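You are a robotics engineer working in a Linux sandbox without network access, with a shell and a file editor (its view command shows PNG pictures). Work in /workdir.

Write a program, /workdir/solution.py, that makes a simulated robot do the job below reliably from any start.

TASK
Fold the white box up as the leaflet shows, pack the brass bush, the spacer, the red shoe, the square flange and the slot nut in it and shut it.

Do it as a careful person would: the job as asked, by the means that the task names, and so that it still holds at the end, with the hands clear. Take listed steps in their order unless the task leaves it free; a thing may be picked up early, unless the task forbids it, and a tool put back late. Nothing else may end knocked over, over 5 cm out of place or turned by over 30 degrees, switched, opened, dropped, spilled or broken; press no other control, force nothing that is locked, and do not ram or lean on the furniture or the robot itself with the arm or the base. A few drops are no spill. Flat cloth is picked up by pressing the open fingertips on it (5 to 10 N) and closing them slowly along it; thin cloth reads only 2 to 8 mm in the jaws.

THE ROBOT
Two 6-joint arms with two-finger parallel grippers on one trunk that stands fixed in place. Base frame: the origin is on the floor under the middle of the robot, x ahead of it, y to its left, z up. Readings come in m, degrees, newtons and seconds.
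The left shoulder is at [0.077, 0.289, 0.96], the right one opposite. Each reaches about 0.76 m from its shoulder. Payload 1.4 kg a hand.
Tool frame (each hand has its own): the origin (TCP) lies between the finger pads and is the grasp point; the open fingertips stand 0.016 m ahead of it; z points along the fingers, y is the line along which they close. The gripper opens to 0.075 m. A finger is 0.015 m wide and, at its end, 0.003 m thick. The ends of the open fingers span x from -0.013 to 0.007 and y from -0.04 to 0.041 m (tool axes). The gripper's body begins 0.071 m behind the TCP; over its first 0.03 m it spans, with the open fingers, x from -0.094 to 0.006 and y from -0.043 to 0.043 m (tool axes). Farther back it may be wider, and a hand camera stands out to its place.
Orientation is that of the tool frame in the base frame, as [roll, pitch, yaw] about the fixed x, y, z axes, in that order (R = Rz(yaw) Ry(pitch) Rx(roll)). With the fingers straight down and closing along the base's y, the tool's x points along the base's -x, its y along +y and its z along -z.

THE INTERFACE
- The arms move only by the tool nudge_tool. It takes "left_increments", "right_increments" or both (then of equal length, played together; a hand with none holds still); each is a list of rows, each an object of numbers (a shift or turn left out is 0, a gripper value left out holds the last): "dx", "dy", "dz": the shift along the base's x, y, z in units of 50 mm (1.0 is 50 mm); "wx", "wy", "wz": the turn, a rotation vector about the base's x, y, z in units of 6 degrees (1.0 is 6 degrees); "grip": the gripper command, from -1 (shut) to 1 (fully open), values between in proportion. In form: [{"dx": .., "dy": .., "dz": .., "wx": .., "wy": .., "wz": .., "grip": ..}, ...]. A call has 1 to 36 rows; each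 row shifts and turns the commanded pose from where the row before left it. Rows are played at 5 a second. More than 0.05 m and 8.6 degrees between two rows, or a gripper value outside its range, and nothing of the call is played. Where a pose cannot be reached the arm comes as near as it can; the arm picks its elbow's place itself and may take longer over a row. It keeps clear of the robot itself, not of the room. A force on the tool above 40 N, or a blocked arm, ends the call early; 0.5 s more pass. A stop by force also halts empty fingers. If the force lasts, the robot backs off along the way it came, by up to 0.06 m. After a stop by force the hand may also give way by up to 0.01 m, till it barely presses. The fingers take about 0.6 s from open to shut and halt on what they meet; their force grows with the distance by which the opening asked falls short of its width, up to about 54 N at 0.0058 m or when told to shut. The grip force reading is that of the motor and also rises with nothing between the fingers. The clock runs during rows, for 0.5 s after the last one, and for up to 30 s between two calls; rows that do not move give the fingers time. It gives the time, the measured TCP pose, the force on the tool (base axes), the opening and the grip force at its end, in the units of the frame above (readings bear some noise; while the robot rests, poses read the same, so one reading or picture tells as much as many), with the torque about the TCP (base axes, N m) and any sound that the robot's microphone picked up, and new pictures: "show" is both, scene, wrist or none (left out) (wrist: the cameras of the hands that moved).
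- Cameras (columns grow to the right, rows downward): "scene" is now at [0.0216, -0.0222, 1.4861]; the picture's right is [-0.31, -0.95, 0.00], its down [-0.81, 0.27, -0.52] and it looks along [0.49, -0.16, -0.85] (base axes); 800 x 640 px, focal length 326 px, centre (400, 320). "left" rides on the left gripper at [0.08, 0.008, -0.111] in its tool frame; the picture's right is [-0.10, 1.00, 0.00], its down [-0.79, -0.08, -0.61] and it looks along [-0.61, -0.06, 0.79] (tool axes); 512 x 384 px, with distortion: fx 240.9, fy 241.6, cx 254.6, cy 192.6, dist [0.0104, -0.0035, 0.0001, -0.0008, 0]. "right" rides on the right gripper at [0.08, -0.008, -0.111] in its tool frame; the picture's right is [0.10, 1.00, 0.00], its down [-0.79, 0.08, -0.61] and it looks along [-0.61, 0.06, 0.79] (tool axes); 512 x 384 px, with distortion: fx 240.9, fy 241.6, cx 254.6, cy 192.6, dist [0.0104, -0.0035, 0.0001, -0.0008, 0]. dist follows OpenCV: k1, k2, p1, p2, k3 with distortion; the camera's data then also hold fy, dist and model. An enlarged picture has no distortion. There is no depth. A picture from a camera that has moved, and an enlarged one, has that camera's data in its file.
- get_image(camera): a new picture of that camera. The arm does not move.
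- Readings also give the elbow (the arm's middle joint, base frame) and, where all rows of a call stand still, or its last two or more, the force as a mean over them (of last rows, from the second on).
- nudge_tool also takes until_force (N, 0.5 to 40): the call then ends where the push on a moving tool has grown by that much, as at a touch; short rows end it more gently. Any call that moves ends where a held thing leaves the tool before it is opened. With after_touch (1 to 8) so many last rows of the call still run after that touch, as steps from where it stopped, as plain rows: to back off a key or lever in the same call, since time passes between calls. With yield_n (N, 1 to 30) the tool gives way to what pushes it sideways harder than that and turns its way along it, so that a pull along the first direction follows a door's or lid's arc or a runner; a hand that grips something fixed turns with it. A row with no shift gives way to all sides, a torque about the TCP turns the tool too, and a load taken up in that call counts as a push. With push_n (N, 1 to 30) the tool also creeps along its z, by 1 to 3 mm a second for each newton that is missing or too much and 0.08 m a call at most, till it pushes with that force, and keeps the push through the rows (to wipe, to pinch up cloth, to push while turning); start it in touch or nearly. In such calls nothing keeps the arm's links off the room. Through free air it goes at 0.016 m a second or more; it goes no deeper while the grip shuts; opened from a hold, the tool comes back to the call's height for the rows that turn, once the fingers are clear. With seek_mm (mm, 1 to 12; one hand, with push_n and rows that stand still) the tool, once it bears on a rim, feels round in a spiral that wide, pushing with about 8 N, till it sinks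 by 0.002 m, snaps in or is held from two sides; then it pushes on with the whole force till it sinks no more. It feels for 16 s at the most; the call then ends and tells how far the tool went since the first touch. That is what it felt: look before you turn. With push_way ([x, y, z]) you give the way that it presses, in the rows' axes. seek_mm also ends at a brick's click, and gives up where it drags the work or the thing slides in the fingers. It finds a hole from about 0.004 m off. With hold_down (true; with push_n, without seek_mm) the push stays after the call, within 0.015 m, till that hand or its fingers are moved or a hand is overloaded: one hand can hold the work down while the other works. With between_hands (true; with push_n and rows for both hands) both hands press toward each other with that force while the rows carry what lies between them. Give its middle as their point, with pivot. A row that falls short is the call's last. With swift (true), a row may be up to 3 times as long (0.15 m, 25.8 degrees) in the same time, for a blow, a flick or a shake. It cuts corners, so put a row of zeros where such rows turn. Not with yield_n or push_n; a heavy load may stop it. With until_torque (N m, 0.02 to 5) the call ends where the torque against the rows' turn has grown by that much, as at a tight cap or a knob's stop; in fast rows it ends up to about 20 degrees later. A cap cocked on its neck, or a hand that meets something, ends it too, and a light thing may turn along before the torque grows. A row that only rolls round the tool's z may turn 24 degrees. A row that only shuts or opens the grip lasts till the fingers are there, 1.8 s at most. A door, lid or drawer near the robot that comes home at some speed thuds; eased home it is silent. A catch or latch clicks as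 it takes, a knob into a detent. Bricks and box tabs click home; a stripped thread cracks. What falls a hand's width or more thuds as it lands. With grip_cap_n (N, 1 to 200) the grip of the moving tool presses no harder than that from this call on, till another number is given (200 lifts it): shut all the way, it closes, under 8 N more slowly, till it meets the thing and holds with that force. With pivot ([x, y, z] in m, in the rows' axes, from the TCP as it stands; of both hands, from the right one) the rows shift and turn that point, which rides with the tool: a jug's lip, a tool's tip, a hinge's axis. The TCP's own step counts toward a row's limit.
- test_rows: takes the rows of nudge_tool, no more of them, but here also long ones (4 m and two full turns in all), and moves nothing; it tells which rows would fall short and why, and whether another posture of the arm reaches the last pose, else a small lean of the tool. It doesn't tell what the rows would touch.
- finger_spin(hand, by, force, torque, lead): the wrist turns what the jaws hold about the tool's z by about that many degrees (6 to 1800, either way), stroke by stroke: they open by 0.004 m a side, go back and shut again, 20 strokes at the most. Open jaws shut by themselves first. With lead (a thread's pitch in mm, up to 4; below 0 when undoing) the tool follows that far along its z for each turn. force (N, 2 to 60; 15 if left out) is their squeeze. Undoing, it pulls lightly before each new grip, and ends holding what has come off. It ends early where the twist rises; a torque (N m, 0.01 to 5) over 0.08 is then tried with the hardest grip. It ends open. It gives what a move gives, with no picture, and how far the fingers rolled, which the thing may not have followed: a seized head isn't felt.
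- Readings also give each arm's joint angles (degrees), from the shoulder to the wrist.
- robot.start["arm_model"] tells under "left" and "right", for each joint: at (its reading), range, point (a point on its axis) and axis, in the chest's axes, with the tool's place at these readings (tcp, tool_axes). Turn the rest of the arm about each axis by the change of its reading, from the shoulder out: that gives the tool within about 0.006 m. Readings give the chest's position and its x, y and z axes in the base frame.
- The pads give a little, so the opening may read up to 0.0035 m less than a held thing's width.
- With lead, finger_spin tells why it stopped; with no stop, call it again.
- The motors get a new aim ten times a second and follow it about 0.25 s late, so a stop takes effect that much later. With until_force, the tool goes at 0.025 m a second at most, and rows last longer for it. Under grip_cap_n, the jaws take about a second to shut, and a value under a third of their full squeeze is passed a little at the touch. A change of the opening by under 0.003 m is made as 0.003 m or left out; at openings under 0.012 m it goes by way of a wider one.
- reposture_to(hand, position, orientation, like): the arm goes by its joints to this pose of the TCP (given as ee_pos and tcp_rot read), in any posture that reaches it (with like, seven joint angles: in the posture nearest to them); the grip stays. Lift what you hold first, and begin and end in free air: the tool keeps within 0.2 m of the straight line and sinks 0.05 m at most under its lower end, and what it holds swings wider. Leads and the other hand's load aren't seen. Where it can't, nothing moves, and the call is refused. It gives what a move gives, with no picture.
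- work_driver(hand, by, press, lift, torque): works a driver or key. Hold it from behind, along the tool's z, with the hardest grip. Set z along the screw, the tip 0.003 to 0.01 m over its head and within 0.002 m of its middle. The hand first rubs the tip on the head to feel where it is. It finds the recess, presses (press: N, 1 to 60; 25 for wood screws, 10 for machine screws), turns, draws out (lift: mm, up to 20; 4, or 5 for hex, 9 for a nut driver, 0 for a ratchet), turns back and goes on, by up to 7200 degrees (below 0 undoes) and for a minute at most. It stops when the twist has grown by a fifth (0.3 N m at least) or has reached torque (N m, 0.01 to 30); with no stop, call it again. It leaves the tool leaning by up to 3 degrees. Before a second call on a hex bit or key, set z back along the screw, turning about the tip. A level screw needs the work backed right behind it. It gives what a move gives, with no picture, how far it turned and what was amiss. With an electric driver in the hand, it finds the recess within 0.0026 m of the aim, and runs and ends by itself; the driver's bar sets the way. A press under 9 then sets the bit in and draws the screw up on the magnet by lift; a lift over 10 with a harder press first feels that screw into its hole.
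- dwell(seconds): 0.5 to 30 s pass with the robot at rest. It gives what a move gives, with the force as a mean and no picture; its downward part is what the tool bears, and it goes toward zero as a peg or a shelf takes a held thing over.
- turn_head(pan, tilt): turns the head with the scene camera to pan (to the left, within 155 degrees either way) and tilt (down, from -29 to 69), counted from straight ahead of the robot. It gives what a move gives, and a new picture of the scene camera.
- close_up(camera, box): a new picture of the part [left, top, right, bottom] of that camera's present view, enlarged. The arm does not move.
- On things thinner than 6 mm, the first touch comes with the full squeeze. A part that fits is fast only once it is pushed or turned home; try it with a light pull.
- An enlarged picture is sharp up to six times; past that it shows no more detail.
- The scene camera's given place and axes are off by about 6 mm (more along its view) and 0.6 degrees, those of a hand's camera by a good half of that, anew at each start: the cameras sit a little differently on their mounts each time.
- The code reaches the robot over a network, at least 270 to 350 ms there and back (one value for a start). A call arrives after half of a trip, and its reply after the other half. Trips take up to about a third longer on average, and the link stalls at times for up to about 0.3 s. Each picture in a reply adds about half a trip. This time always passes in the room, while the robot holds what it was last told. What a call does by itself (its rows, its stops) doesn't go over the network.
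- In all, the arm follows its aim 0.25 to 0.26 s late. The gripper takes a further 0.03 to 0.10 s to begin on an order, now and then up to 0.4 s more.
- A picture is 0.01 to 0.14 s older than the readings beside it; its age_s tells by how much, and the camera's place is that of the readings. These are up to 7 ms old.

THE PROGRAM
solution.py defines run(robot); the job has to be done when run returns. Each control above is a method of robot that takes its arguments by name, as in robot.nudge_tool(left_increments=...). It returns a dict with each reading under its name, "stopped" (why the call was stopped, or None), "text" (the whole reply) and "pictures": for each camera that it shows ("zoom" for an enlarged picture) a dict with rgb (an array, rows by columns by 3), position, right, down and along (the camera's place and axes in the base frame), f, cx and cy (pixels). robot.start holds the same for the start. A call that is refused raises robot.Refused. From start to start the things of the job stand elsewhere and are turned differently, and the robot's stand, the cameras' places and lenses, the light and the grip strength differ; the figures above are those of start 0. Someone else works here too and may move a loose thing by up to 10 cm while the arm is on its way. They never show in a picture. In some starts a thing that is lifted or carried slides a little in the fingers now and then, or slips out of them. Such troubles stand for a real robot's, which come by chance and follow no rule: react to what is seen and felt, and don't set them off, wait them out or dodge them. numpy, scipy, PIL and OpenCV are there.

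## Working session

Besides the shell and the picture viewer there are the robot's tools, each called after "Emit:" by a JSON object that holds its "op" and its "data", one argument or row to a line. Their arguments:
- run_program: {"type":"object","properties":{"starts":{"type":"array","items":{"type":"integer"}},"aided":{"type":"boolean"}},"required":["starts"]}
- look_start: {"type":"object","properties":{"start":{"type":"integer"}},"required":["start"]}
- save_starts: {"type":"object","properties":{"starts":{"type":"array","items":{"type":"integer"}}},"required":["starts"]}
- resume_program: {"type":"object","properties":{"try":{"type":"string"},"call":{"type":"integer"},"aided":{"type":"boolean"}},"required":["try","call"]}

Start 0 reads:
time_s: 0.0
left_ee_pos: [0.3184, 0.0992, 0.952]
left_tcp_rot: [-179.6, 0.0, 179.6]
left_ft_force: [0.2, 0.0, -0.7]
left_torque: [-0.01, 0.0, -0.02]
left_finger_gap: 0.075
left_grip_force: 0.0
left_joint angles: [33.5, 20.1, 0.0, 87.2, 72.5, 89.7, 33.1]
left_elbow: [0.152, 0.239, 1.208]
right_ee_pos: [0.3248, -0.2243, 0.9826]
right_tcp_rot: [179.6, 0.2, -179.8]
right_ft_force: [-0.2, 0.1, -0.4]
right_torque: [0.01, 0.0, -0.01]
right_finger_gap: 0.075
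right_grip_force: 0.0
right_joint angles: [13.6, 9.7, 0.0, 93.4, 76.6, 89.7, 13.4]
right_elbow: [0.123, -0.285, 1.2199]
chest position: [0.0001, -0.0001, 0.96]
chest axes: [[1.0, 0.0, 0.0], [0.0, 1.0, 0.0], [0.0, 0.0, 1.0]]
head pan, tilt: [-18.1, 58.7]
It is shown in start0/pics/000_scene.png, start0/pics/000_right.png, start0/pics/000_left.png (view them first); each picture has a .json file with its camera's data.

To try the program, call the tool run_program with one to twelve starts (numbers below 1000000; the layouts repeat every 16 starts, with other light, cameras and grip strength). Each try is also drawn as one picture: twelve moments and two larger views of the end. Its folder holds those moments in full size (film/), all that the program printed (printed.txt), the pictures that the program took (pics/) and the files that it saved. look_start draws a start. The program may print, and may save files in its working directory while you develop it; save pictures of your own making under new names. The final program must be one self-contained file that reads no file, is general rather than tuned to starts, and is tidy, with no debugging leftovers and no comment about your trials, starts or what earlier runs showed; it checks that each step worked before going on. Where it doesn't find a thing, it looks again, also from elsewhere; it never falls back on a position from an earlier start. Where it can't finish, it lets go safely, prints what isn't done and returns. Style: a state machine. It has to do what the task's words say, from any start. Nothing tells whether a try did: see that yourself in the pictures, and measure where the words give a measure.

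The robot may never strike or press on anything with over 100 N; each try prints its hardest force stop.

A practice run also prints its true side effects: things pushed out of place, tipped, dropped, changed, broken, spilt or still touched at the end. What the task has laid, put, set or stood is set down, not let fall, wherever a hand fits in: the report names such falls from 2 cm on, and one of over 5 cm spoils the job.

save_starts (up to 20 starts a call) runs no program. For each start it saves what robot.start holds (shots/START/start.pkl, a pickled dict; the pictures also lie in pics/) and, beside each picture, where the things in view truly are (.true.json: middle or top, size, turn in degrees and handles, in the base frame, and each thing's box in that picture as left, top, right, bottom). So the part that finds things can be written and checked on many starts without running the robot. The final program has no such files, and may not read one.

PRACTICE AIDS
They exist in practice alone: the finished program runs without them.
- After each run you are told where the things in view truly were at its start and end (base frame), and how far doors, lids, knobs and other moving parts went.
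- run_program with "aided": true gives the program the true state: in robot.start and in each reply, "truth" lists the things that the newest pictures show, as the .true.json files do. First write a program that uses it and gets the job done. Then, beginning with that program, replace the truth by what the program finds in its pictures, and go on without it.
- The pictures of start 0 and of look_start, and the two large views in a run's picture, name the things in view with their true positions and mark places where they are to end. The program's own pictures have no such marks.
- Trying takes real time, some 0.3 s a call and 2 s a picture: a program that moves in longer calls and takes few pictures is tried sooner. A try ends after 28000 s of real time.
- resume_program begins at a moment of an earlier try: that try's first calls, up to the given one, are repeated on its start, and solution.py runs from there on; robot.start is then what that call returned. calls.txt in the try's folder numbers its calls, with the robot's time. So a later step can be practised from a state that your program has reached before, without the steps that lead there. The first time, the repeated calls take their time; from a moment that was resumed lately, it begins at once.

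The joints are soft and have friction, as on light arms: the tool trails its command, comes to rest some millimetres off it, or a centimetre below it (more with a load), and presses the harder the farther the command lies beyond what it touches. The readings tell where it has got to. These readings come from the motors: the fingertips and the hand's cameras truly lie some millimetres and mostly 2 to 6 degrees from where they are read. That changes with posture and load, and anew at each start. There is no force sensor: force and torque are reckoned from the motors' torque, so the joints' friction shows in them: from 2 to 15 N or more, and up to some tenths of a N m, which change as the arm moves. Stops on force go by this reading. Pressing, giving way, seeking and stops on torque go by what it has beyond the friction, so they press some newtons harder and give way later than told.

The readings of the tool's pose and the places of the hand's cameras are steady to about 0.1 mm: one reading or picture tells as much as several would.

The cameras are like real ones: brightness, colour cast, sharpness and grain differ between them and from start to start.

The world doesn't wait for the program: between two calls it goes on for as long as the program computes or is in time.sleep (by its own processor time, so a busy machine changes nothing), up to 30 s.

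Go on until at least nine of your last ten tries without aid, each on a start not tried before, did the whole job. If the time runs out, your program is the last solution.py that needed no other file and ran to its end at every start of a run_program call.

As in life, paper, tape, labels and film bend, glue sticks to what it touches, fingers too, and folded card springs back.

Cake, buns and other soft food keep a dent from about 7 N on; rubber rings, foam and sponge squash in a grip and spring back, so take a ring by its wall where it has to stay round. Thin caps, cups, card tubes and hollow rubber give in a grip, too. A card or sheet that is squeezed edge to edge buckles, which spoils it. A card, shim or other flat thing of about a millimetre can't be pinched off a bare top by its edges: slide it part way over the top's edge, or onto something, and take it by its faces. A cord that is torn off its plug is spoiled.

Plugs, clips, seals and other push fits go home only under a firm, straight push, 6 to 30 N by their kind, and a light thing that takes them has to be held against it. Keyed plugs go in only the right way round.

```bash
cd /workdir; ls -laR . | head -50; cat start0/pics/*.json; nproc; free -g; python3 -c "import cv2, scipy, numpy; print(cv2.__version__, scipy.__version__, numpy.__version__)"; pip list 2>/dev/null
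```

```text
.:
total 16
drwxr-xr-x  4 agent agent 4096 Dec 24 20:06 .
drwxr-xr-x 22 root  root  4096 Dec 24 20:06 ..
drwxr-xr-x  2 agent agent 4096 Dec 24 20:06 pics
drwxr-xr-x  3 agent agent 4096 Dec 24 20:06 start0

./pics:
total 8
drwxr-xr-x 2 agent agent 4096 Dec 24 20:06 .
drwxr-xr-x 4 agent agent 4096 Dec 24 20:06 ..

./start0:
total 12
drwxr-xr-x 3 agent agent 4096 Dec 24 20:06 .
drwxr-xr-x 4 agent agent 4096 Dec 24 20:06 ..
drwxr-xr-x 2 agent agent 4096 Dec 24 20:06 pics

./start0/pics:
total 1220
drwxr-xr-x 2 agent agent   4096 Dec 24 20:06 .
drwxr-xr-x 3 agent agent   4096 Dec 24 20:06 ..
-rw-r--r-- 1 agent agent    279 Jan  1  1970 000_left.json
-rw-r--r-- 1 agent agent 267472 Jan  1  1970 000_left.png
-rw-r--r-- 1 agent agent    276 Jan  1  1970 000_right.json
-rw-r--r-- 1 agent agent 274838 Jan  1  1970 000_right.png
-rw-r--r-- 1 agent agent    199 Jan  1  1970 000_scene.json
-rw-r--r-- 1 agent agent 679516 Jan  1  1970 000_scene.png
{"position": [0.2382, 0.1079, 1.0624], "right": [0.1019, 0.9948, -0.0068], "down": [0.7869, -0.0764, 0.6124], "along": [0.6087, -0.0678, -0.7905], "f": 240.9, "cx": 254.6, "cy": 192.6, "fy": 241.6, "dist": [0.0104, -0.0035, 0.0001, -0.0008, 0], "model": "radial", "age_s": 0.054}{"position": [0.2444, -0.234, 1.0935], "right": [-0.1029, 0.9947, 0.0057], "down": [0.7842, 0.0776, 0.6157], "along": [0.6119, 0.0678, -0.788], "f": 240.9, "cx": 254.6, "cy": 192.6, "fy": 241.6, "dist": [0.0104, -0.0035, 0.0001, -0.0008, 0], "model": "radial", "age_s": 0.047}{"position": [0.0216, -0.0222, 1.4861], "right": [-0.3112, -0.9503, 0.0], "down": [-0.8121, 0.266, -0.5193], "along": [0.4935, -0.1616, -0.8546], "f": 325.6, "cx": 400.0, "cy": 320.0, "age_s": 0.024}2
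               total        used        free      shared  buff/cache   available
Mem:               3           0           3           0           0           3
Swap:              0           0           0
4.12.0 1.16.1 2.3.5
```

View /workdir/start0/pics/000_scene.png

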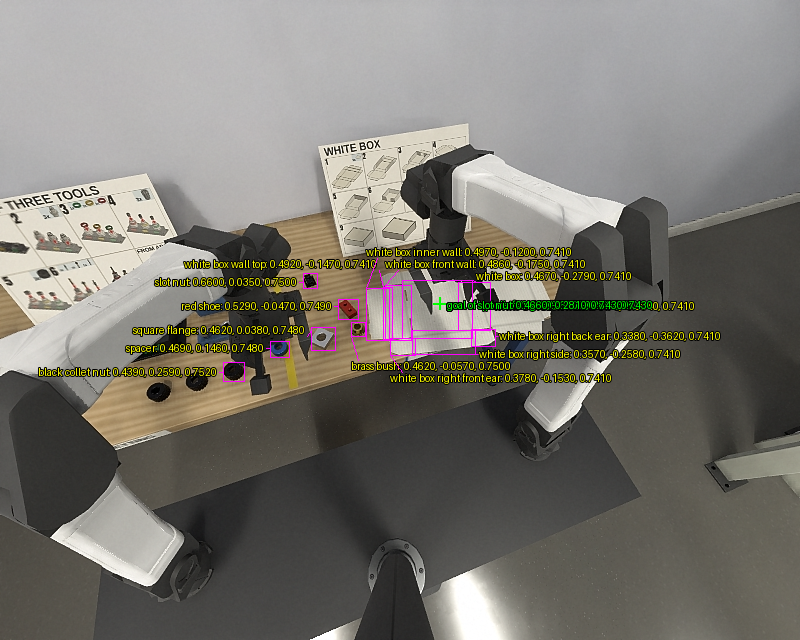

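View /workdir/start0/pics/000_right.png

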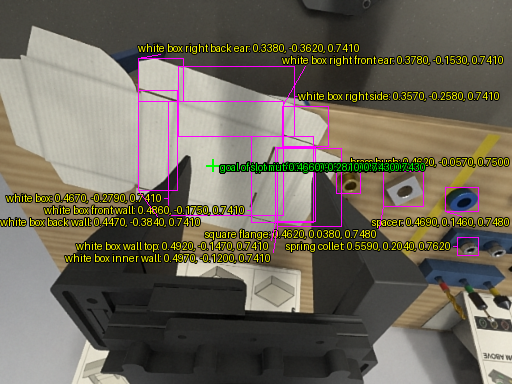

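View /workdir/start0/pics/000_left.png

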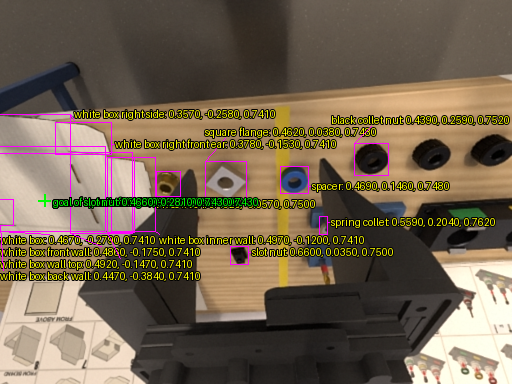

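Emit:
{"op": "save_starts", "data": {
  "starts": [0,1,2,3,4,5,6,7,8,9,10,11,12,13,14,15]
}}

```text
shots/0: start.pkl, pics/000_scene.true.json, pics/000_right.true.json, pics/000_left.true.json
shots/1: start.pkl, pics/000_scene.true.json, pics/000_right.true.json, pics/000_left.true.json
shots/2: start.pkl, pics/000_scene.true.json, pics/000_right.true.json, pics/000_left.true.json
shots/3: start.pkl, pics/000_scene.true.json, pics/000_right.true.json, pics/000_left.true.json
shots/4: start.pkl, pics/000_scene.true.json, pics/000_right.true.json, pics/000_left.true.json
shots/5: start.pkl, pics/000_scene.true.json, pics/000_right.true.json, pics/000_left.true.json
shots/6: start.pkl, pics/000_scene.true.json, pics/000_right.true.json, pics/000_left.true.json
shots/7: start.pkl, pics/000_scene.true.json, pics/000_right.true.json, pics/000_left.true.json
shots/8: start.pkl, pics/000_scene.true.json, pics/000_right.true.json, pics/000_left.true.json
shots/9: start.pkl, pics/000_scene.true.json, pics/000_right.true.json, pics/000_left.true.json
shots/10: start.pkl, pics/000_scene.true.json, pics/000_right.true.json, pics/000_left.true.json
shots/11: start.pkl, pics/000_scene.true.json, pics/000_right.true.json, pics/000_left.true.json
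shots/12: start.pkl, pics/000_scene.true.json, pics/000_right.true.json, pics/000_left.true.json
shots/13: start.pkl, pics/000_scene.true.json, pics/000_right.true.json, pics/000_left.true.json
shots/14: start.pkl, pics/000_scene.true.json, pics/000_right.true.json, pics/000_left.true.json
shots/15: start.pkl, pics/000_scene.true.json, pics/000_right.true.json, pics/000_left.true.json
```

Emit:
{"op": "look_start", "data": {
  "start": 1
}}

```text
time_s: 0.0
left_ee_pos: [0.2917, 0.4123, 0.9965]
left_tcp_rot: [179.6, -0.1, -179.6]
left_ft_force: [1.4, -0.4, -0.3]
left_torque: [0.01, 0.01, -0.01]
left_finger_gap: 0.0749
left_grip_force: 0.1
left_joint angles: [-22.0, 5.6, 0.0, 95.0, 79.3, 90.4, -21.7]
left_elbow: [0.1019, 0.3168, 1.223]
right_ee_pos: [0.3563, -0.2968, 0.9518]
right_tcp_rot: [179.7, 0.1, -179.7]
right_ft_force: [0.1, -0.6, 0.1]
right_torque: [0.0, -0.01, -0.02]
right_finger_gap: 0.0749
right_grip_force: 0.1
right_joint angles: [0.4, 15.1, 0.0, 93.9, 70.9, 89.7, 0.1]
right_elbow: [0.1488, -0.299, 1.215]
chest position: [-0.0002, 0.0001, 0.96]
chest axes: [[1.0, 0.0, 0.0], [0.0, 1.0, 0.0], [0.0, 0.0, 1.0]]
head pan, tilt: [-9.0, 66.3]
pictures: runs/002_start1/pics/000_scene.png, runs/002_start1/pics/000_right.png, runs/002_start1/pics/000_left.png
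```

```bash
cd /workdir; ls -R shots/0 runs; cat shots/0/pics/000_scene.true.json; echo; python3 -c "
import pickle
d=pickle.load(open('shots/0/start.pkl','rb'))
for k,v in d.items():
    if k=='pictures':
        for c,p in v.items(): print(c,{a:(b if a!='rgb' else b.shape) for a,b in p.items()})
    else: print(k,':',v)
"
```

```text
runs:
002_start1

runs/002_start1:
pics

runs/002_start1/pics:
000_left.json
000_left.png
000_right.json
000_right.png
000_scene.json
000_scene.png

shots/0:
pics
start.pkl

shots/0/pics:
000_left.json
000_left.png
000_left.true.json
000_right.json
000_right.png
000_right.true.json
000_scene.json
000_scene.png
000_scene.true.json
{"time_s": 0.0, "things": [{"name": "white box", "centre": [0.467, -0.279, 0.741], "size": [0.173, 0.163, 0.003], "yaw": 169.0, "tilt": 0, "foot_top_z": [0.74, 0.743], "box": [402, 280, 472, 338]}, {"name": "brass bush", "centre": [0.462, -0.057, 0.75], "size": [0.038, 0.038, 0.02], "yaw": -96.0, "tilt": 0, "foot_top_z": [0.74, 0.76], "box": [351, 322, 365, 336]}, {"name": "white box inside", "top": [0.466, -0.281, 0.743], "size": [0.146, 0.126], "yaw": 169.0}, {"name": "spacer", "centre": [0.469, 0.146, 0.748], "size": [0.042, 0.042, 0.017], "yaw": -168.0, "tilt": 0, "foot_top_z": [0.74, 0.757], "box": [270, 341, 289, 357]}, {"name": "red shoe", "centre": [0.529, -0.047, 0.749], "size": [0.052, 0.026, 0.018], "yaw": -159.0, "tilt": 0, "foot_top_z": [0.74, 0.758], "box": [338, 299, 358, 319]}, {"name": "square flange", "centre": [0.462, 0.038, 0.748], "size": [0.046, 0.046, 0.016], "yaw": -134.0, "tilt": 0, "foot_top_z": [0.74, 0.756], "box": [311, 327, 335, 350]}, {"name": "slot nut", "centre": [0.66, 0.035, 0.75], "size": [0.032, 0.03, 0.02], "yaw": -171.0, "tilt": 0, "foot_top_z": [0.74, 0.76], "box": [303, 273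, 317, 288]}, {"name": "white box right side", "centre": [0.357, -0.258, 0.741], "moves": "turns", "axis": [0.19, 0.98, 0.0], "pivot": [0.382, -0.263, 0.741], "now": -0.0, "shut_open": [90.0, 0.0], "box": [412, 330, 475, 354]}, {"name": "white box right front ear", "centre": [0.378, -0.153, 0.741], "handles": [[0.386, -0.131, 0.741]], "moves": "turns", "axis": [0.98, -0.19, 0.0], "pivot": [0.371, -0.181, 0.741], "now": -0.0, "shut_open": [90.0, 0.0], "box": [390, 338, 415, 355]}, {"name": "white box right back ear", "centre": [0.338, -0.362, 0.741], "handles": [[0.338, -0.384, 0.741]], "moves": "turns", "axis": [-0.98, 0.19, 0.0], "pivot": [0.342, -0.335, 0.741], "now": 0.0, "shut_open": [90.0, 0.0], "box": [471, 329, 495, 346]}, {"name": "black collet nut", "centre": [0.439, 0.259, 0.752], "size": [0.042, 0.042, 0.023], "yaw": 0.0, "tilt": 0, "foot_top_z": [0.74, 0.763], "box": [223, 362, 244, 381]}, {"name": "white box front wall", "centre": [0.486, -0.175, 0.741], "moves": "turns", "axis": [0.98, -0.19, 0.0], "pivot": [0.482, -0.199, 0.741], "now": -0.0, "shut_open": [90.0, 0.0], "box": [385, 285, 411, 340]}, {"name": "white box wall top", "centre": [0.492, -0.147, 0.741], "moves": "turns", "axis": [0.98, -0.19, 0.0], "pivot": [0.491, -0.151, 0.741], "now": -0.0, "shut_open": [90.0, 0.0], "box": [383, 287, 392, 339]}, {"name": "white box back wall", "centre": [0.447, -0.384, 0.741], "moves": "turns", "axis": [-0.98, 0.19, 0.0], "pivot": [0.451, -0.359, 0.741], "now": -0.0, "shut_open": [90.0, 0.0], "box": [458, 282, 490, 330]}, {"name": "white box inner wall", "centre": [0.497, -0.12, 0.741], "handles": [[0.5, -0.105, 0.741]], "moves": "turns", "axis": [0.98, -0.19, 0.0], "pivot": [0.492, -0.144, 0.741], "now": -0.0, "shut_open": [90.0, 0.0], "box": [366, 288, 389, 340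]}, {"name": "spring collet", "centre": [0.559, 0.204, 0.762], "size": [0.025, 0.025, 0.034], "yaw": 0.0, "tilt": 0, "foot_top_z": [0.745, 0.779]}]}
stopped : None
text : time_s: 0.0
left_ee_pos: [0.3184, 0.0992, 0.952]
left_tcp_rot: [-179.6, 0.0, 179.6]
left_ft_force: [0.2, 0.0, -0.7]
left_torque: [-0.01, 0.0, -0.02]
left_finger_gap: 0.075
left_grip_force: 0.0
left_joint angles: [33.5, 20.1, 0.0, 87.2, 72.5, 89.7, 33.1]
left_elbow: [0.152, 0.239, 1.208]
right_ee_pos: [0.3248, -0.2243, 0.9826]
right_tcp_rot: [179.6, 0.2, -179.8]
right_ft_force: [-0.2, 0.1, -0.4]
right_torque: [0.01, 0.0, -0.01]
right_finger_gap: 0.075
right_grip_force: 0.0
right_joint angles: [13.6, 9.7, 0.0, 93.4, 76.6, 89.7, 13.4]
right_elbow: [0.123, -0.285, 1.2199]
chest position: [0.0001, -0.0001, 0.96]
chest axes: [[1.0, 0.0, 0.0], [0.0, 1.0, 0.0], [0.0, 0.0, 1.0]]
head pan, tilt: [-18.1, 58.7]
time_s : 0.0
left_ee_pos : [0.3184, 0.0992, 0.952]
left_tcp_rot : [-179.6, 0.0, 179.6]
left_ft_force : [0.2, 0.0, -0.7]
left_torque : [-0.01, 0.0, -0.02]
left_finger_gap : 0.075
left_grip_force : 0.0
left_joint angles : [33.5, 20.1, 0.0, 87.2, 72.5, 89.7, 33.1]
left_elbow : [0.152, 0.239, 1.208]
right_ee_pos : [0.3248, -0.2243, 0.9826]
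right_tcp_rot : [179.6, 0.2, -179.8]
right_ft_force : [-0.2, 0.1, -0.4]
right_torque : [0.01, 0.0, -0.01]
right_finger_gap : 0.075
right_grip_force : 0.0
right_joint angles : [13.6, 9.7, 0.0, 93.4, 76.6, 89.7, 13.4]
right_elbow : [0.123, -0.285, 1.2199]
chest position : [0.0001, -0.0001, 0.96]
chest axes : [[1.0, 0.0, 0.0], [0.0, 1.0, 0.0], [0.0, 0.0, 1.0]]
head pan, tilt : [-18.1, 58.7]
scene {'position': array([ 0.0216, -0.0222,  1.4861]), 'right': array([-0.3112, -0.9503,  0.    ]), 'down': array([-0.8121,  0.266 , -0.5193]), 'along': array([ 0.4935, -0.1616, -0.8546]), 'f': 325.6, 'cx': 400.0, 'cy': 320.0, 'age_s': 0.024, 'rgb': (640, 800, 3)}
right {'position': array([ 0.2444, -0.234 ,  1.0935]), 'right': array([-0.1029,  0.9947,  0.0057]), 'down': array([0.7842, 0.0776, 0.6157]), 'along': array([ 0.6119,  0.0678, -0.788 ]), 'f': 240.9, 'cx': 254.6, 'cy': 192.6, 'fy': 241.6, 'dist': array([ 0.0104, -0.0035,  0.0001, -0.0008,  0.    ]), 'model': 'radial', 'age_s': 0.047, 'rgb': (384, 512, 3)}
left {'position': array([0.2382, 0.1079, 1.0624]), 'right': array([ 0.1019,  0.9948, -0.0068]), 'down': array([ 0.7869, -0.0764,  0.6124]), 'along': array([ 0.6087, -0.0678, -0.7905]), 'f': 240.9, 'cx': 254.6, 'cy': 192.6, 'fy': 241.6, 'dist': array([ 0.0104, -0.0035,  0.0001, -0.0008,  0.    ]), 'model': 'radial', 'age_s': 0.054, 'rgb': (384, 512, 3)}
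arm_model : {'left': {'at': [33.47, 20.09, 0.0, 87.22, 72.5, 89.7, 33.12], 'range': [[-148.0, 173.0], [-88.0, 118.0], [0.0, 0.0], [2.0, 175.0], [-88.0, 88.0], [2.0, 178.0], [-118.0, 118.0]], 'point': [[0.06, 0.3, -0.0409], [0.0767, 0.2889, 0.0], [0.0767, 0.2889, 0.0], [0.1523, 0.2389, 0.2479], [0.3623, 0.1001, 0.2323], [0.3955, 0.0782, 0.1584], [0.3625, 0.0998, 0.123]], 'axis': [[0.0, 0.0, -1.0], [0.5515, 0.8342, 0.0], [0.0, 0.0, 0.0], [0.5515, 0.8342, 0.0], [0.5515, 0.8342, 0.0], [0.8342, -0.5515, 0.0032], [0.0003, 0.0062, 1.0]], 'slides': [False, False, False, False, False, False, False], 'tcp': [0.3185, 0.0992, -0.008], 'tool_axes': [[-1.0, 0.0062, 0.0002], [0.0062, 1.0, -0.0062], [-0.0003, -0.0062, -1.0]]}, 'right': {'at': [13.57, 9.72, 0.0, 93.42, 76.55, 89.68, 13.37], 'range': [[-148.0, 173.0], [-88.0, 118.0], [0.0, 0.0], [2.0, 175.0], [-88.0, 88.0], [2.0, 178.0], [-118.0, 118.0]], 'point': [[0.06, -0.3, -0.0409], [0.0794, -0.2953, 0.0], [0.0794, -0.2953, 0.0], [0.1228, -0.2848, 0.2602], [0.3679, -0.2256, 0.2629], [0.4067, -0.2163, 0.1891], [0.3685, -0.2253, 0.1536]], 'axis': [[0.0, 0.0, 1.0], [-0.2347, 0.9721, 0.0], [0.0, 0.0, 0.0], [-0.2347, 0.9721, 0.0], [-0.2347, 0.9721, 0.0], [-0.9721, -0.2347, -0.0053], [0.0039, 0.0067, -1.0]], 'slides': [False, False, False, False, False, False, False], 'tcp': [0.325, -0.2246, 0.0225], 'tool_axes': [[-1.0, -0.0035, -0.0039], [-0.0035, 1.0, 0.0067], [0.0039, 0.0067, -1.0]]}}
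```

View /workdir/runs/002_start1/pics/000_scene.png

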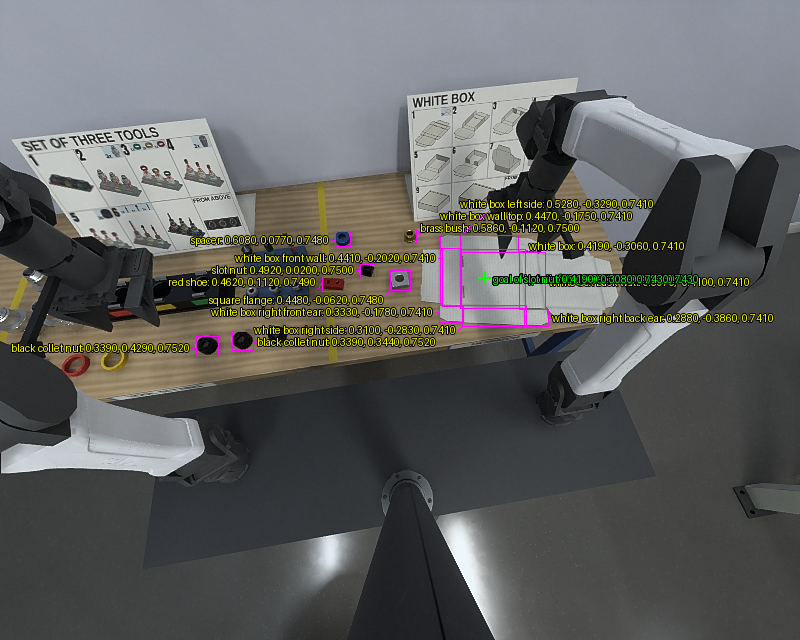

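```bash
cd /workdir; mkdir -p tmp; cat > tmp/mont.py <<'E'
import cv2, numpy as np, json
for g in range(2):
    ims=[]
    for s in range(8*g,8*g+8):
        im=cv2.imread(f'shots/{s}/pics/000_scene.png')[60:460]
        cv2.putText(im,str(s),(10,30),0,1,(0,0,255),2)
        ims.append(im)
    cv2.imwrite(f'tmp/m{g}.png',np.vstack([np.hstack(ims[i:i+2]) for i in range(0,8,2)]))
for s in range(16):
    T={}
    for c in ['scene','left','right']:
        for t in json.load(open(f'shots/{s}/pics/000_{c}.true.json'))['things']: T[t['name']]=t
    print(s)
    for n in ['white box','white box inside','brass bush','spacer','red shoe','square flange','slot nut']:
        if n in T: print('   ',n,T[n].get('centre',T[n].get('top')),T[n]['size'],T[n]['yaw'])
    print('   other',[n for n in T if not n.startswith('white box') and n not in ['brass bush','spacer','red shoe','square flange','slot nut']])
E
python3 tmp/mont.py
```

```text
0
    white box [0.467, -0.279, 0.741] [0.173, 0.163, 0.003] 169.0
    white box inside [0.466, -0.281, 0.743] [0.146, 0.126] 169.0
    brass bush [0.462, -0.057, 0.75] [0.038, 0.038, 0.02] -96.0
    spacer [0.469, 0.146, 0.748] [0.042, 0.042, 0.017] -168.0
    red shoe [0.529, -0.047, 0.749] [0.052, 0.026, 0.018] -159.0
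    square flange [0.462, 0.038, 0.748] [0.046, 0.046, 0.016] -134.0
    slot nut [0.66, 0.035, 0.75] [0.032, 0.03, 0.02] -171.0
   other ['black collet nut', 'spring collet']
1
    white box [0.419, -0.306, 0.741] [0.173, 0.163, 0.003] 168.0
    white box inside [0.419, -0.308, 0.743] [0.146, 0.126] 168.0
    brass bush [0.586, -0.112, 0.75] [0.038, 0.038, 0.02] -172.0
    spacer [0.608, 0.077, 0.748] [0.042, 0.042, 0.017] -112.0
    red shoe [0.462, 0.112, 0.749] [0.052, 0.026, 0.018] -104.0
    square flange [0.448, -0.062, 0.748] [0.046, 0.046, 0.016] -89.0
    slot nut [0.492, 0.02, 0.75] [0.032, 0.03, 0.02] 65.0
   other ['black collet nut']
2
    white box [0.48, -0.227, 0.741] [0.173, 0.163, 0.003] 163.0
    white box inside [0.48, -0.229, 0.743] [0.146, 0.126] 163.0
    brass bush [0.42, 0.001, 0.75] [0.038, 0.038, 0.02] -83.0
    spacer [0.606, 0.035, 0.748] [0.042, 0.042, 0.017] -110.0
    red shoe [0.412, 0.094, 0.749] [0.052, 0.026, 0.018] -44.0
    square flange [0.504, 0.055, 0.748] [0.046, 0.046, 0.016] -112.0
    slot nut [0.493, 0.175, 0.75] [0.032, 0.03, 0.02] 100.0
   other ['black collet nut', 'spring collet']
3
    white box [0.422, -0.192, 0.741] [0.173, 0.163, 0.003] 167.0
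    white box inside [0.421, -0.194, 0.743] [0.146, 0.126] 167.0
    brass bush [0.39, 0.074, 0.75] [0.038, 0.038, 0.02] 48.0
    spacer [0.535, 0.168, 0.748] [0.042, 0.042, 0.017] 74.0
    red shoe [0.613, 0.077, 0.749] [0.052, 0.026, 0.018] -42.0
    square flange [0.483, 0.081, 0.748] [0.046, 0.046, 0.016] -87.0
    slot nut [0.67, 0.15, 0.75] [0.032, 0.03, 0.02] 127.0
   other ['spring collet', 'black collet nut']
4
    white box [0.4, -0.234, 0.741] [0.173, 0.163, 0.003] 169.0
    white box inside [0.4, -0.236, 0.743] [0.146, 0.126] 169.0
    brass bush [0.293, 0.005, 0.75] [0.038, 0.038, 0.02] -76.0
    spacer [0.512, 0.018, 0.748] [0.042, 0.042, 0.017] 39.0
    red shoe [0.334, 0.157, 0.749] [0.052, 0.026, 0.018] -148.0
    square flange [0.425, 0.105, 0.748] [0.046, 0.046, 0.016] -87.0
    slot nut [0.512, 0.094, 0.75] [0.032, 0.03, 0.02] -40.0
   other ['black collet nut', 'spring collet', 'collet stand']
5
    white box [0.479, -0.129, 0.741] [0.173, 0.163, 0.003] -172.0
    white box inside [0.479, -0.131, 0.743] [0.146, 0.126] -172.0
    brass bush [0.66, 0.283, 0.75] [0.038, 0.038, 0.02] -89.0
    spacer [0.411, 0.156, 0.748] [0.042, 0.042, 0.017] 34.0
    red shoe [0.475, 0.128, 0.749] [0.052, 0.026, 0.018] 84.0
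    square flange [0.404, 0.271, 0.748] [0.046, 0.046, 0.016] -79.0
    slot nut [0.573, 0.164, 0.75] [0.032, 0.03, 0.02] -4.0
   other ['black collet nut']
6
    white box [0.412, -0.195, 0.742] [0.173, 0.163, 0.003] 163.0
    white box inside [0.411, -0.196, 0.743] [0.146, 0.126] 163.0
    brass bush [0.505, 0.029, 0.75] [0.038, 0.038, 0.02] -16.0
    spacer [0.567, 0.123, 0.748] [0.042, 0.042, 0.017] 50.0
    red shoe [0.521, -0.039, 0.752] [0.052, 0.026, 0.018] 9.0
    square flange [0.466, 0.123, 0.748] [0.046, 0.046, 0.016] -84.0
    slot nut [0.365, -0.013, 0.752] [0.032, 0.03, 0.02] -46.0
   other ['black collet nut', 'spring collet']
7
    white box [0.342, -0.155, 0.741] [0.173, 0.163, 0.003] -166.0
    white box inside [0.343, -0.157, 0.743] [0.146, 0.126] -166.0
    brass bush [0.438, 0.231, 0.75] [0.038, 0.038, 0.02] -85.0
    spacer [0.276, 0.083, 0.748] [0.042, 0.042, 0.017] -139.0
    red shoe [0.55, 0.161, 0.749] [0.052, 0.026, 0.018] -103.0
    square flange [0.328, 0.235, 0.748] [0.046, 0.046, 0.016] -97.0
    slot nut [0.357, 0.159, 0.75] [0.032, 0.03, 0.02] -176.0
   other ['spring collet', 'twist drill']
8
    white box [0.506, -0.106, 0.741] [0.173, 0.163, 0.003] -178.0
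    white box inside [0.506, -0.108, 0.743] [0.146, 0.126] -178.0
    brass bush [0.606, 0.321, 0.75] [0.038, 0.038, 0.02] -106.0
    spacer [0.714, 0.116, 0.748] [0.042, 0.042, 0.017] 42.0
    red shoe [0.415, 0.295, 0.749] [0.052, 0.026, 0.018] 159.0
    square flange [0.524, 0.138, 0.748] [0.046, 0.046, 0.016] -120.0
    slot nut [0.506, 0.213, 0.75] [0.032, 0.03, 0.02] -136.0
   other ['black collet nut']
9
    white box [0.522, -0.107, 0.741] [0.173, 0.163, 0.003] 155.0
    white box inside [0.521, -0.109, 0.743] [0.146, 0.126] 155.0
    brass bush [0.666, 0.275, 0.75] [0.038, 0.038, 0.02] 76.0
    spacer [0.654, 0.152, 0.748] [0.042, 0.042, 0.017] 122.0
    red shoe [0.502, 0.118, 0.749] [0.052, 0.026, 0.018] 6.0
    square flange [0.41, 0.153, 0.748] [0.046, 0.046, 0.016] -100.0
    slot nut [0.411, 0.051, 0.75] [0.032, 0.03, 0.02] 98.0
   other ['black collet nut', 'spring collet']
10
    white box [0.499, -0.251, 0.741] [0.173, 0.163, 0.003] -149.0
    white box inside [0.5, -0.253, 0.743] [0.146, 0.126] -149.0
    brass bush [0.387, 0.101, 0.75] [0.038, 0.038, 0.02] 76.0
    spacer [0.647, 0.194, 0.748] [0.042, 0.042, 0.017] 85.0
    red shoe [0.64, 0.026, 0.749] [0.052, 0.026, 0.018] -14.0
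    square flange [0.403, 0.031, 0.748] [0.046, 0.046, 0.016] -95.0
    slot nut [0.57, 0.181, 0.75] [0.032, 0.03, 0.02] -174.0
   other ['black collet nut', 'spring collet', 'yellow marker ring']
11
    white box [0.484, -0.326, 0.741] [0.173, 0.163, 0.003] -164.0
    white box inside [0.485, -0.328, 0.743] [0.146, 0.126] -164.0
    brass bush [0.444, 0.153, 0.75] [0.038, 0.038, 0.02] -116.0
    spacer [0.564, 0.021, 0.748] [0.042, 0.042, 0.017] -126.0
    red shoe [0.337, -0.132, 0.749] [0.052, 0.026, 0.018] -180.0
    square flange [0.395, -0.055, 0.748] [0.046, 0.046, 0.016] -72.0
    slot nut [0.524, -0.045, 0.75] [0.032, 0.03, 0.02] -177.0
   other ['black collet nut', 'spring collet']
12
    white box [0.477, -0.137, 0.741] [0.173, 0.163, 0.003] 165.0
    white box inside [0.476, -0.139, 0.743] [0.146, 0.126] 165.0
    brass bush [0.665, 0.299, 0.75] [0.038, 0.038, 0.02] 50.0
    spacer [0.622, 0.19, 0.748] [0.042, 0.042, 0.017] -124.0
    red shoe [0.548, 0.212, 0.749] [0.052, 0.026, 0.018] 56.0
    square flange [0.462, 0.211, 0.748] [0.046, 0.046, 0.016] -67.0
    slot nut [0.403, 0.3, 0.75] [0.032, 0.03, 0.02] 87.0
   other ['black collet nut']
13
    white box [0.463, -0.19, 0.741] [0.173, 0.163, 0.003] 165.0
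    white box inside [0.462, -0.192, 0.743] [0.146, 0.126] 165.0
    brass bush [0.328, 0.061, 0.75] [0.038, 0.038, 0.02] -40.0
    spacer [0.64, 0.074, 0.748] [0.042, 0.042, 0.017] -23.0
    red shoe [0.474, 0.103, 0.749] [0.052, 0.026, 0.018] 55.0
    square flange [0.465, 0.174, 0.748] [0.046, 0.046, 0.016] -103.0
    slot nut [0.408, 0.031, 0.75] [0.032, 0.03, 0.02] -2.0
   other ['spring collet', 'black collet nut']
14
    white box [0.452, -0.234, 0.741] [0.173, 0.163, 0.003] 167.0
    white box inside [0.451, -0.236, 0.743] [0.146, 0.126] 167.0
    brass bush [0.555, 0.065, 0.75] [0.038, 0.038, 0.02] -147.0
    spacer [0.446, 0.051, 0.748] [0.042, 0.042, 0.017] -85.0
    red shoe [0.395, 0.125, 0.749] [0.052, 0.026, 0.018] -137.0
    square flange [0.354, 0.043, 0.748] [0.046, 0.046, 0.016] -68.0
    slot nut [0.561, 0.145, 0.75] [0.032, 0.03, 0.02] 155.0
   other []
15
    white box [0.472, -0.233, 0.741] [0.173, 0.163, 0.003] 158.0
    white box inside [0.471, -0.235, 0.743] [0.146, 0.126] 158.0
    brass bush [0.558, 0.155, 0.75] [0.038, 0.038, 0.02] -80.0
    spacer [0.603, 0.045, 0.748] [0.042, 0.042, 0.017] -55.0
    red shoe [0.283, -0.074, 0.749] [0.052, 0.026, 0.018] -85.0
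    square flange [0.473, 0.001, 0.748] [0.046, 0.046, 0.016] -108.0
    slot nut [0.484, 0.086, 0.75] [0.032, 0.03, 0.02] 11.0
   other ['black collet nut']
```

View /workdir/tmp/m0.png

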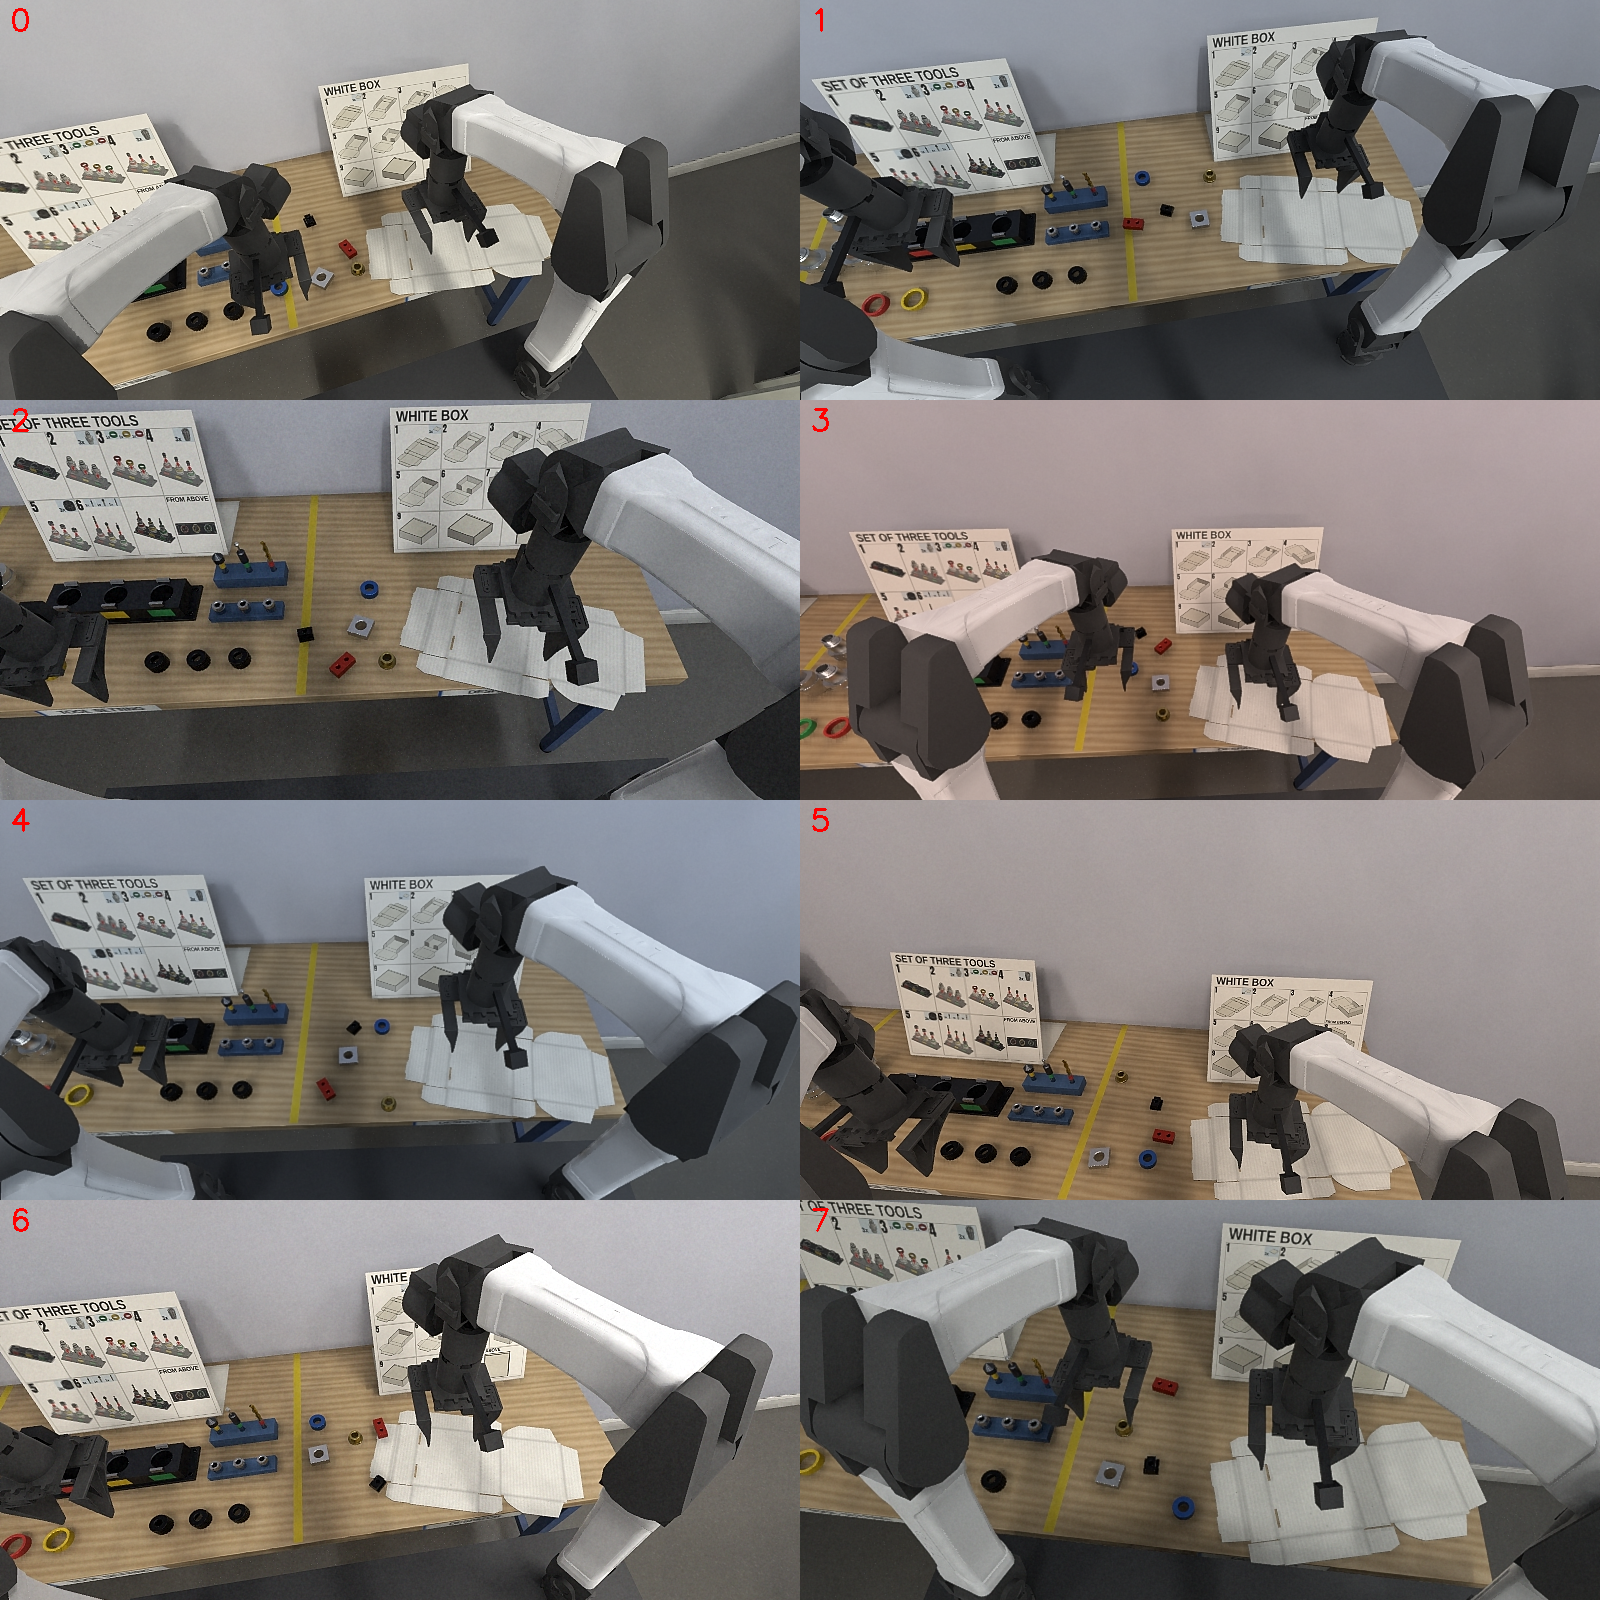

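View /workdir/tmp/m1.png

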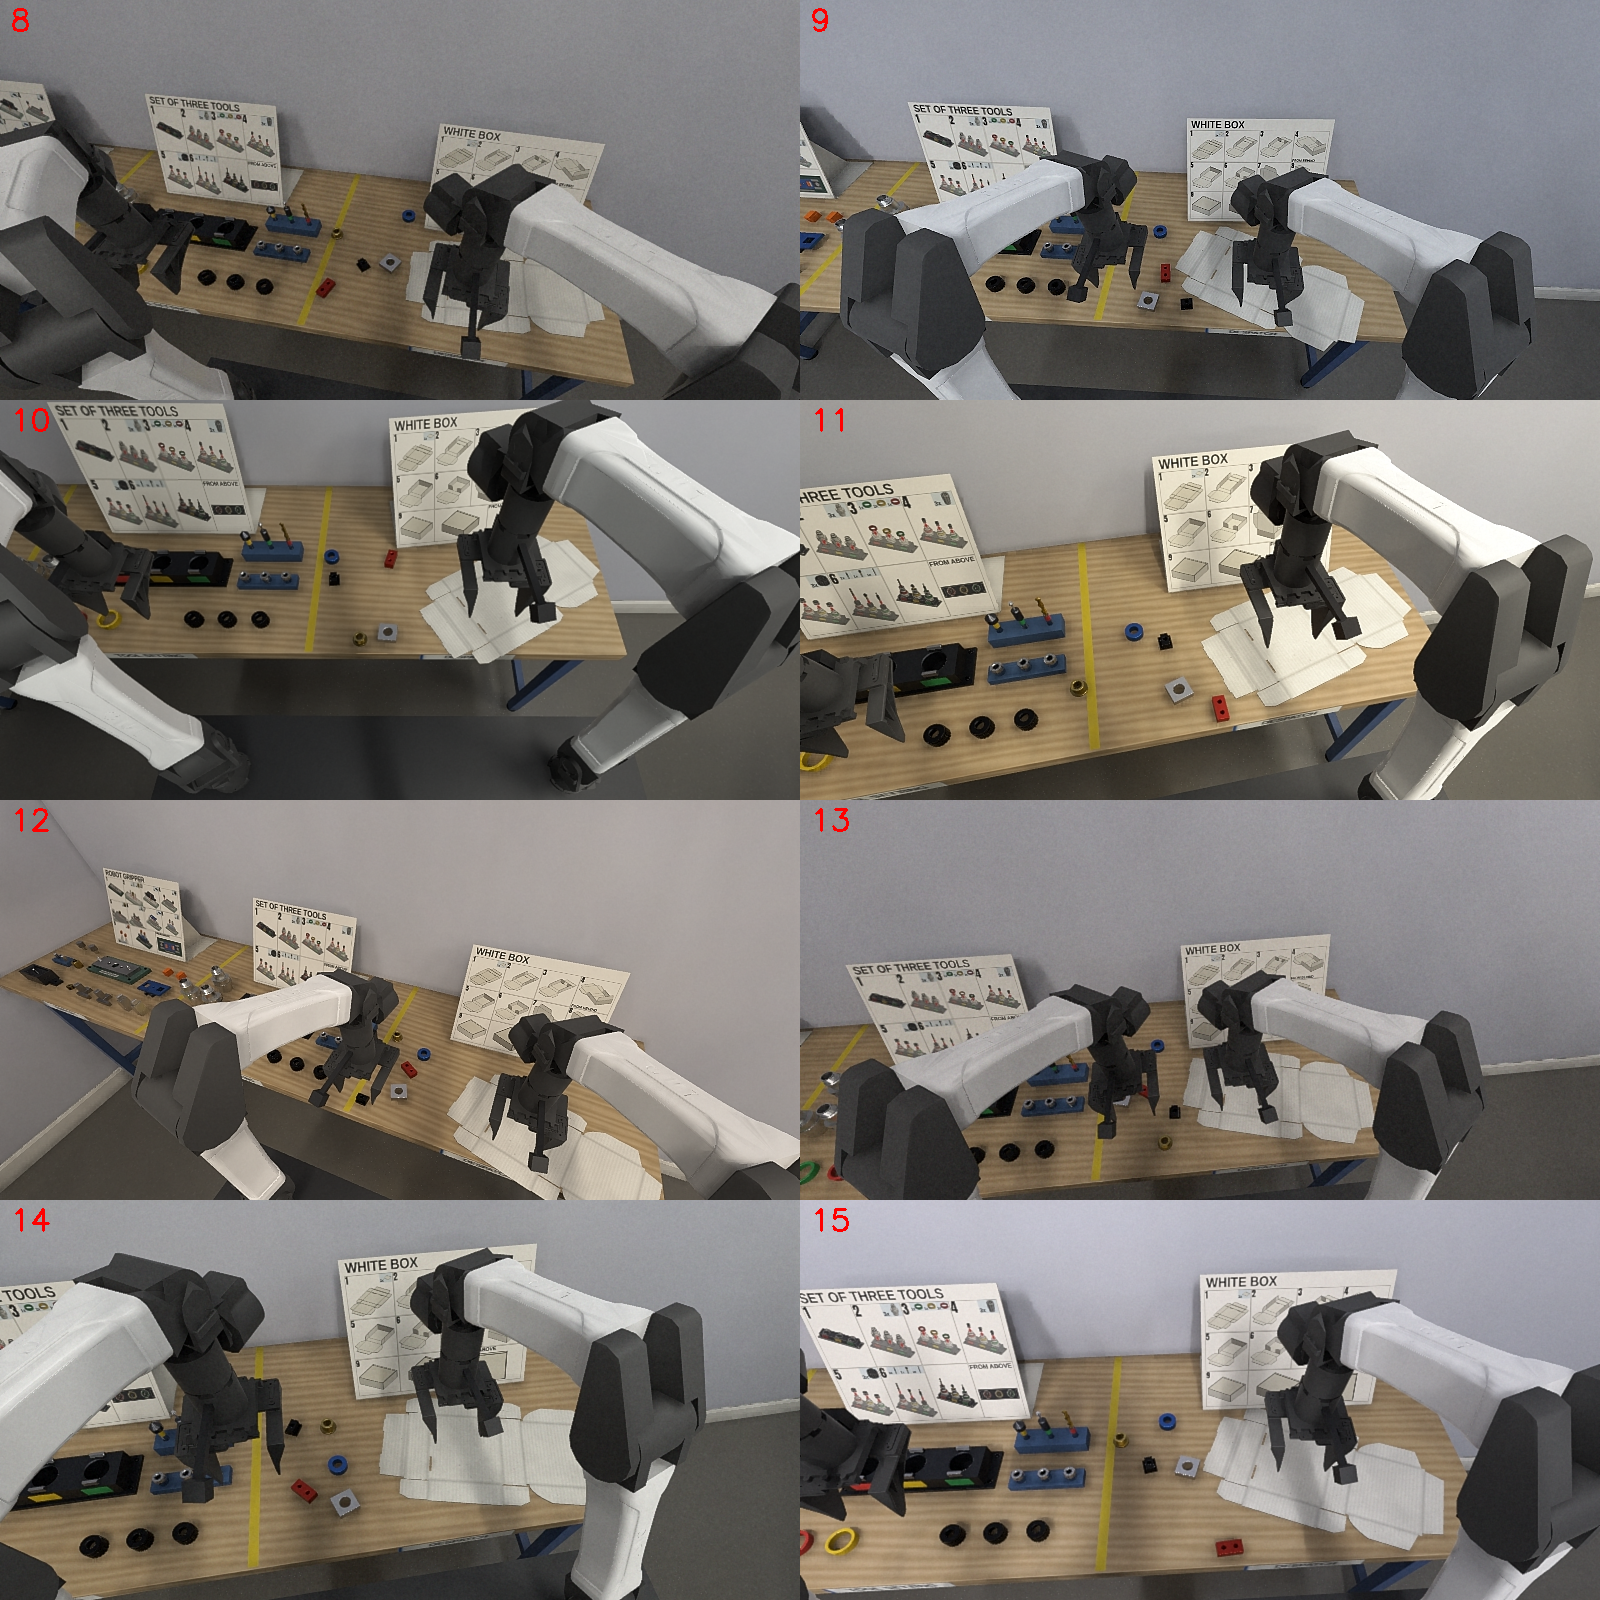

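```bash
cd /workdir; cat > solution.py <<'E'
import numpy as np, json
def run(robot):
    r=robot.start
    r=robot.nudge_tool(left_increments=[{"dy":0.8,"dz":0.4}]*5,right_increments=[{"dy":-0.9,"dz":0.4,"dx":-0.4}]*5,show="scene")
    print(r['text'])
    print(r.keys())
    print(json.dumps(r.get('truth')))
    robot.close_up(camera="scene",box=[305,115,485,265])
    robot.close_up(camera="scene",box=[315,140,395,205])
    robot.close_up(camera="scene",box=[395,130,475,195])
    robot.close_up(camera="scene",box=[320,190,400,255])
    robot.close_up(camera="scene",box=[395,180,475,245])
    r=robot.close_up(camera="scene",box=[360,220,570,390])
    print(r['text'])
    print(r['pictures']['zoom'])
E
```

```text
(no output)
```

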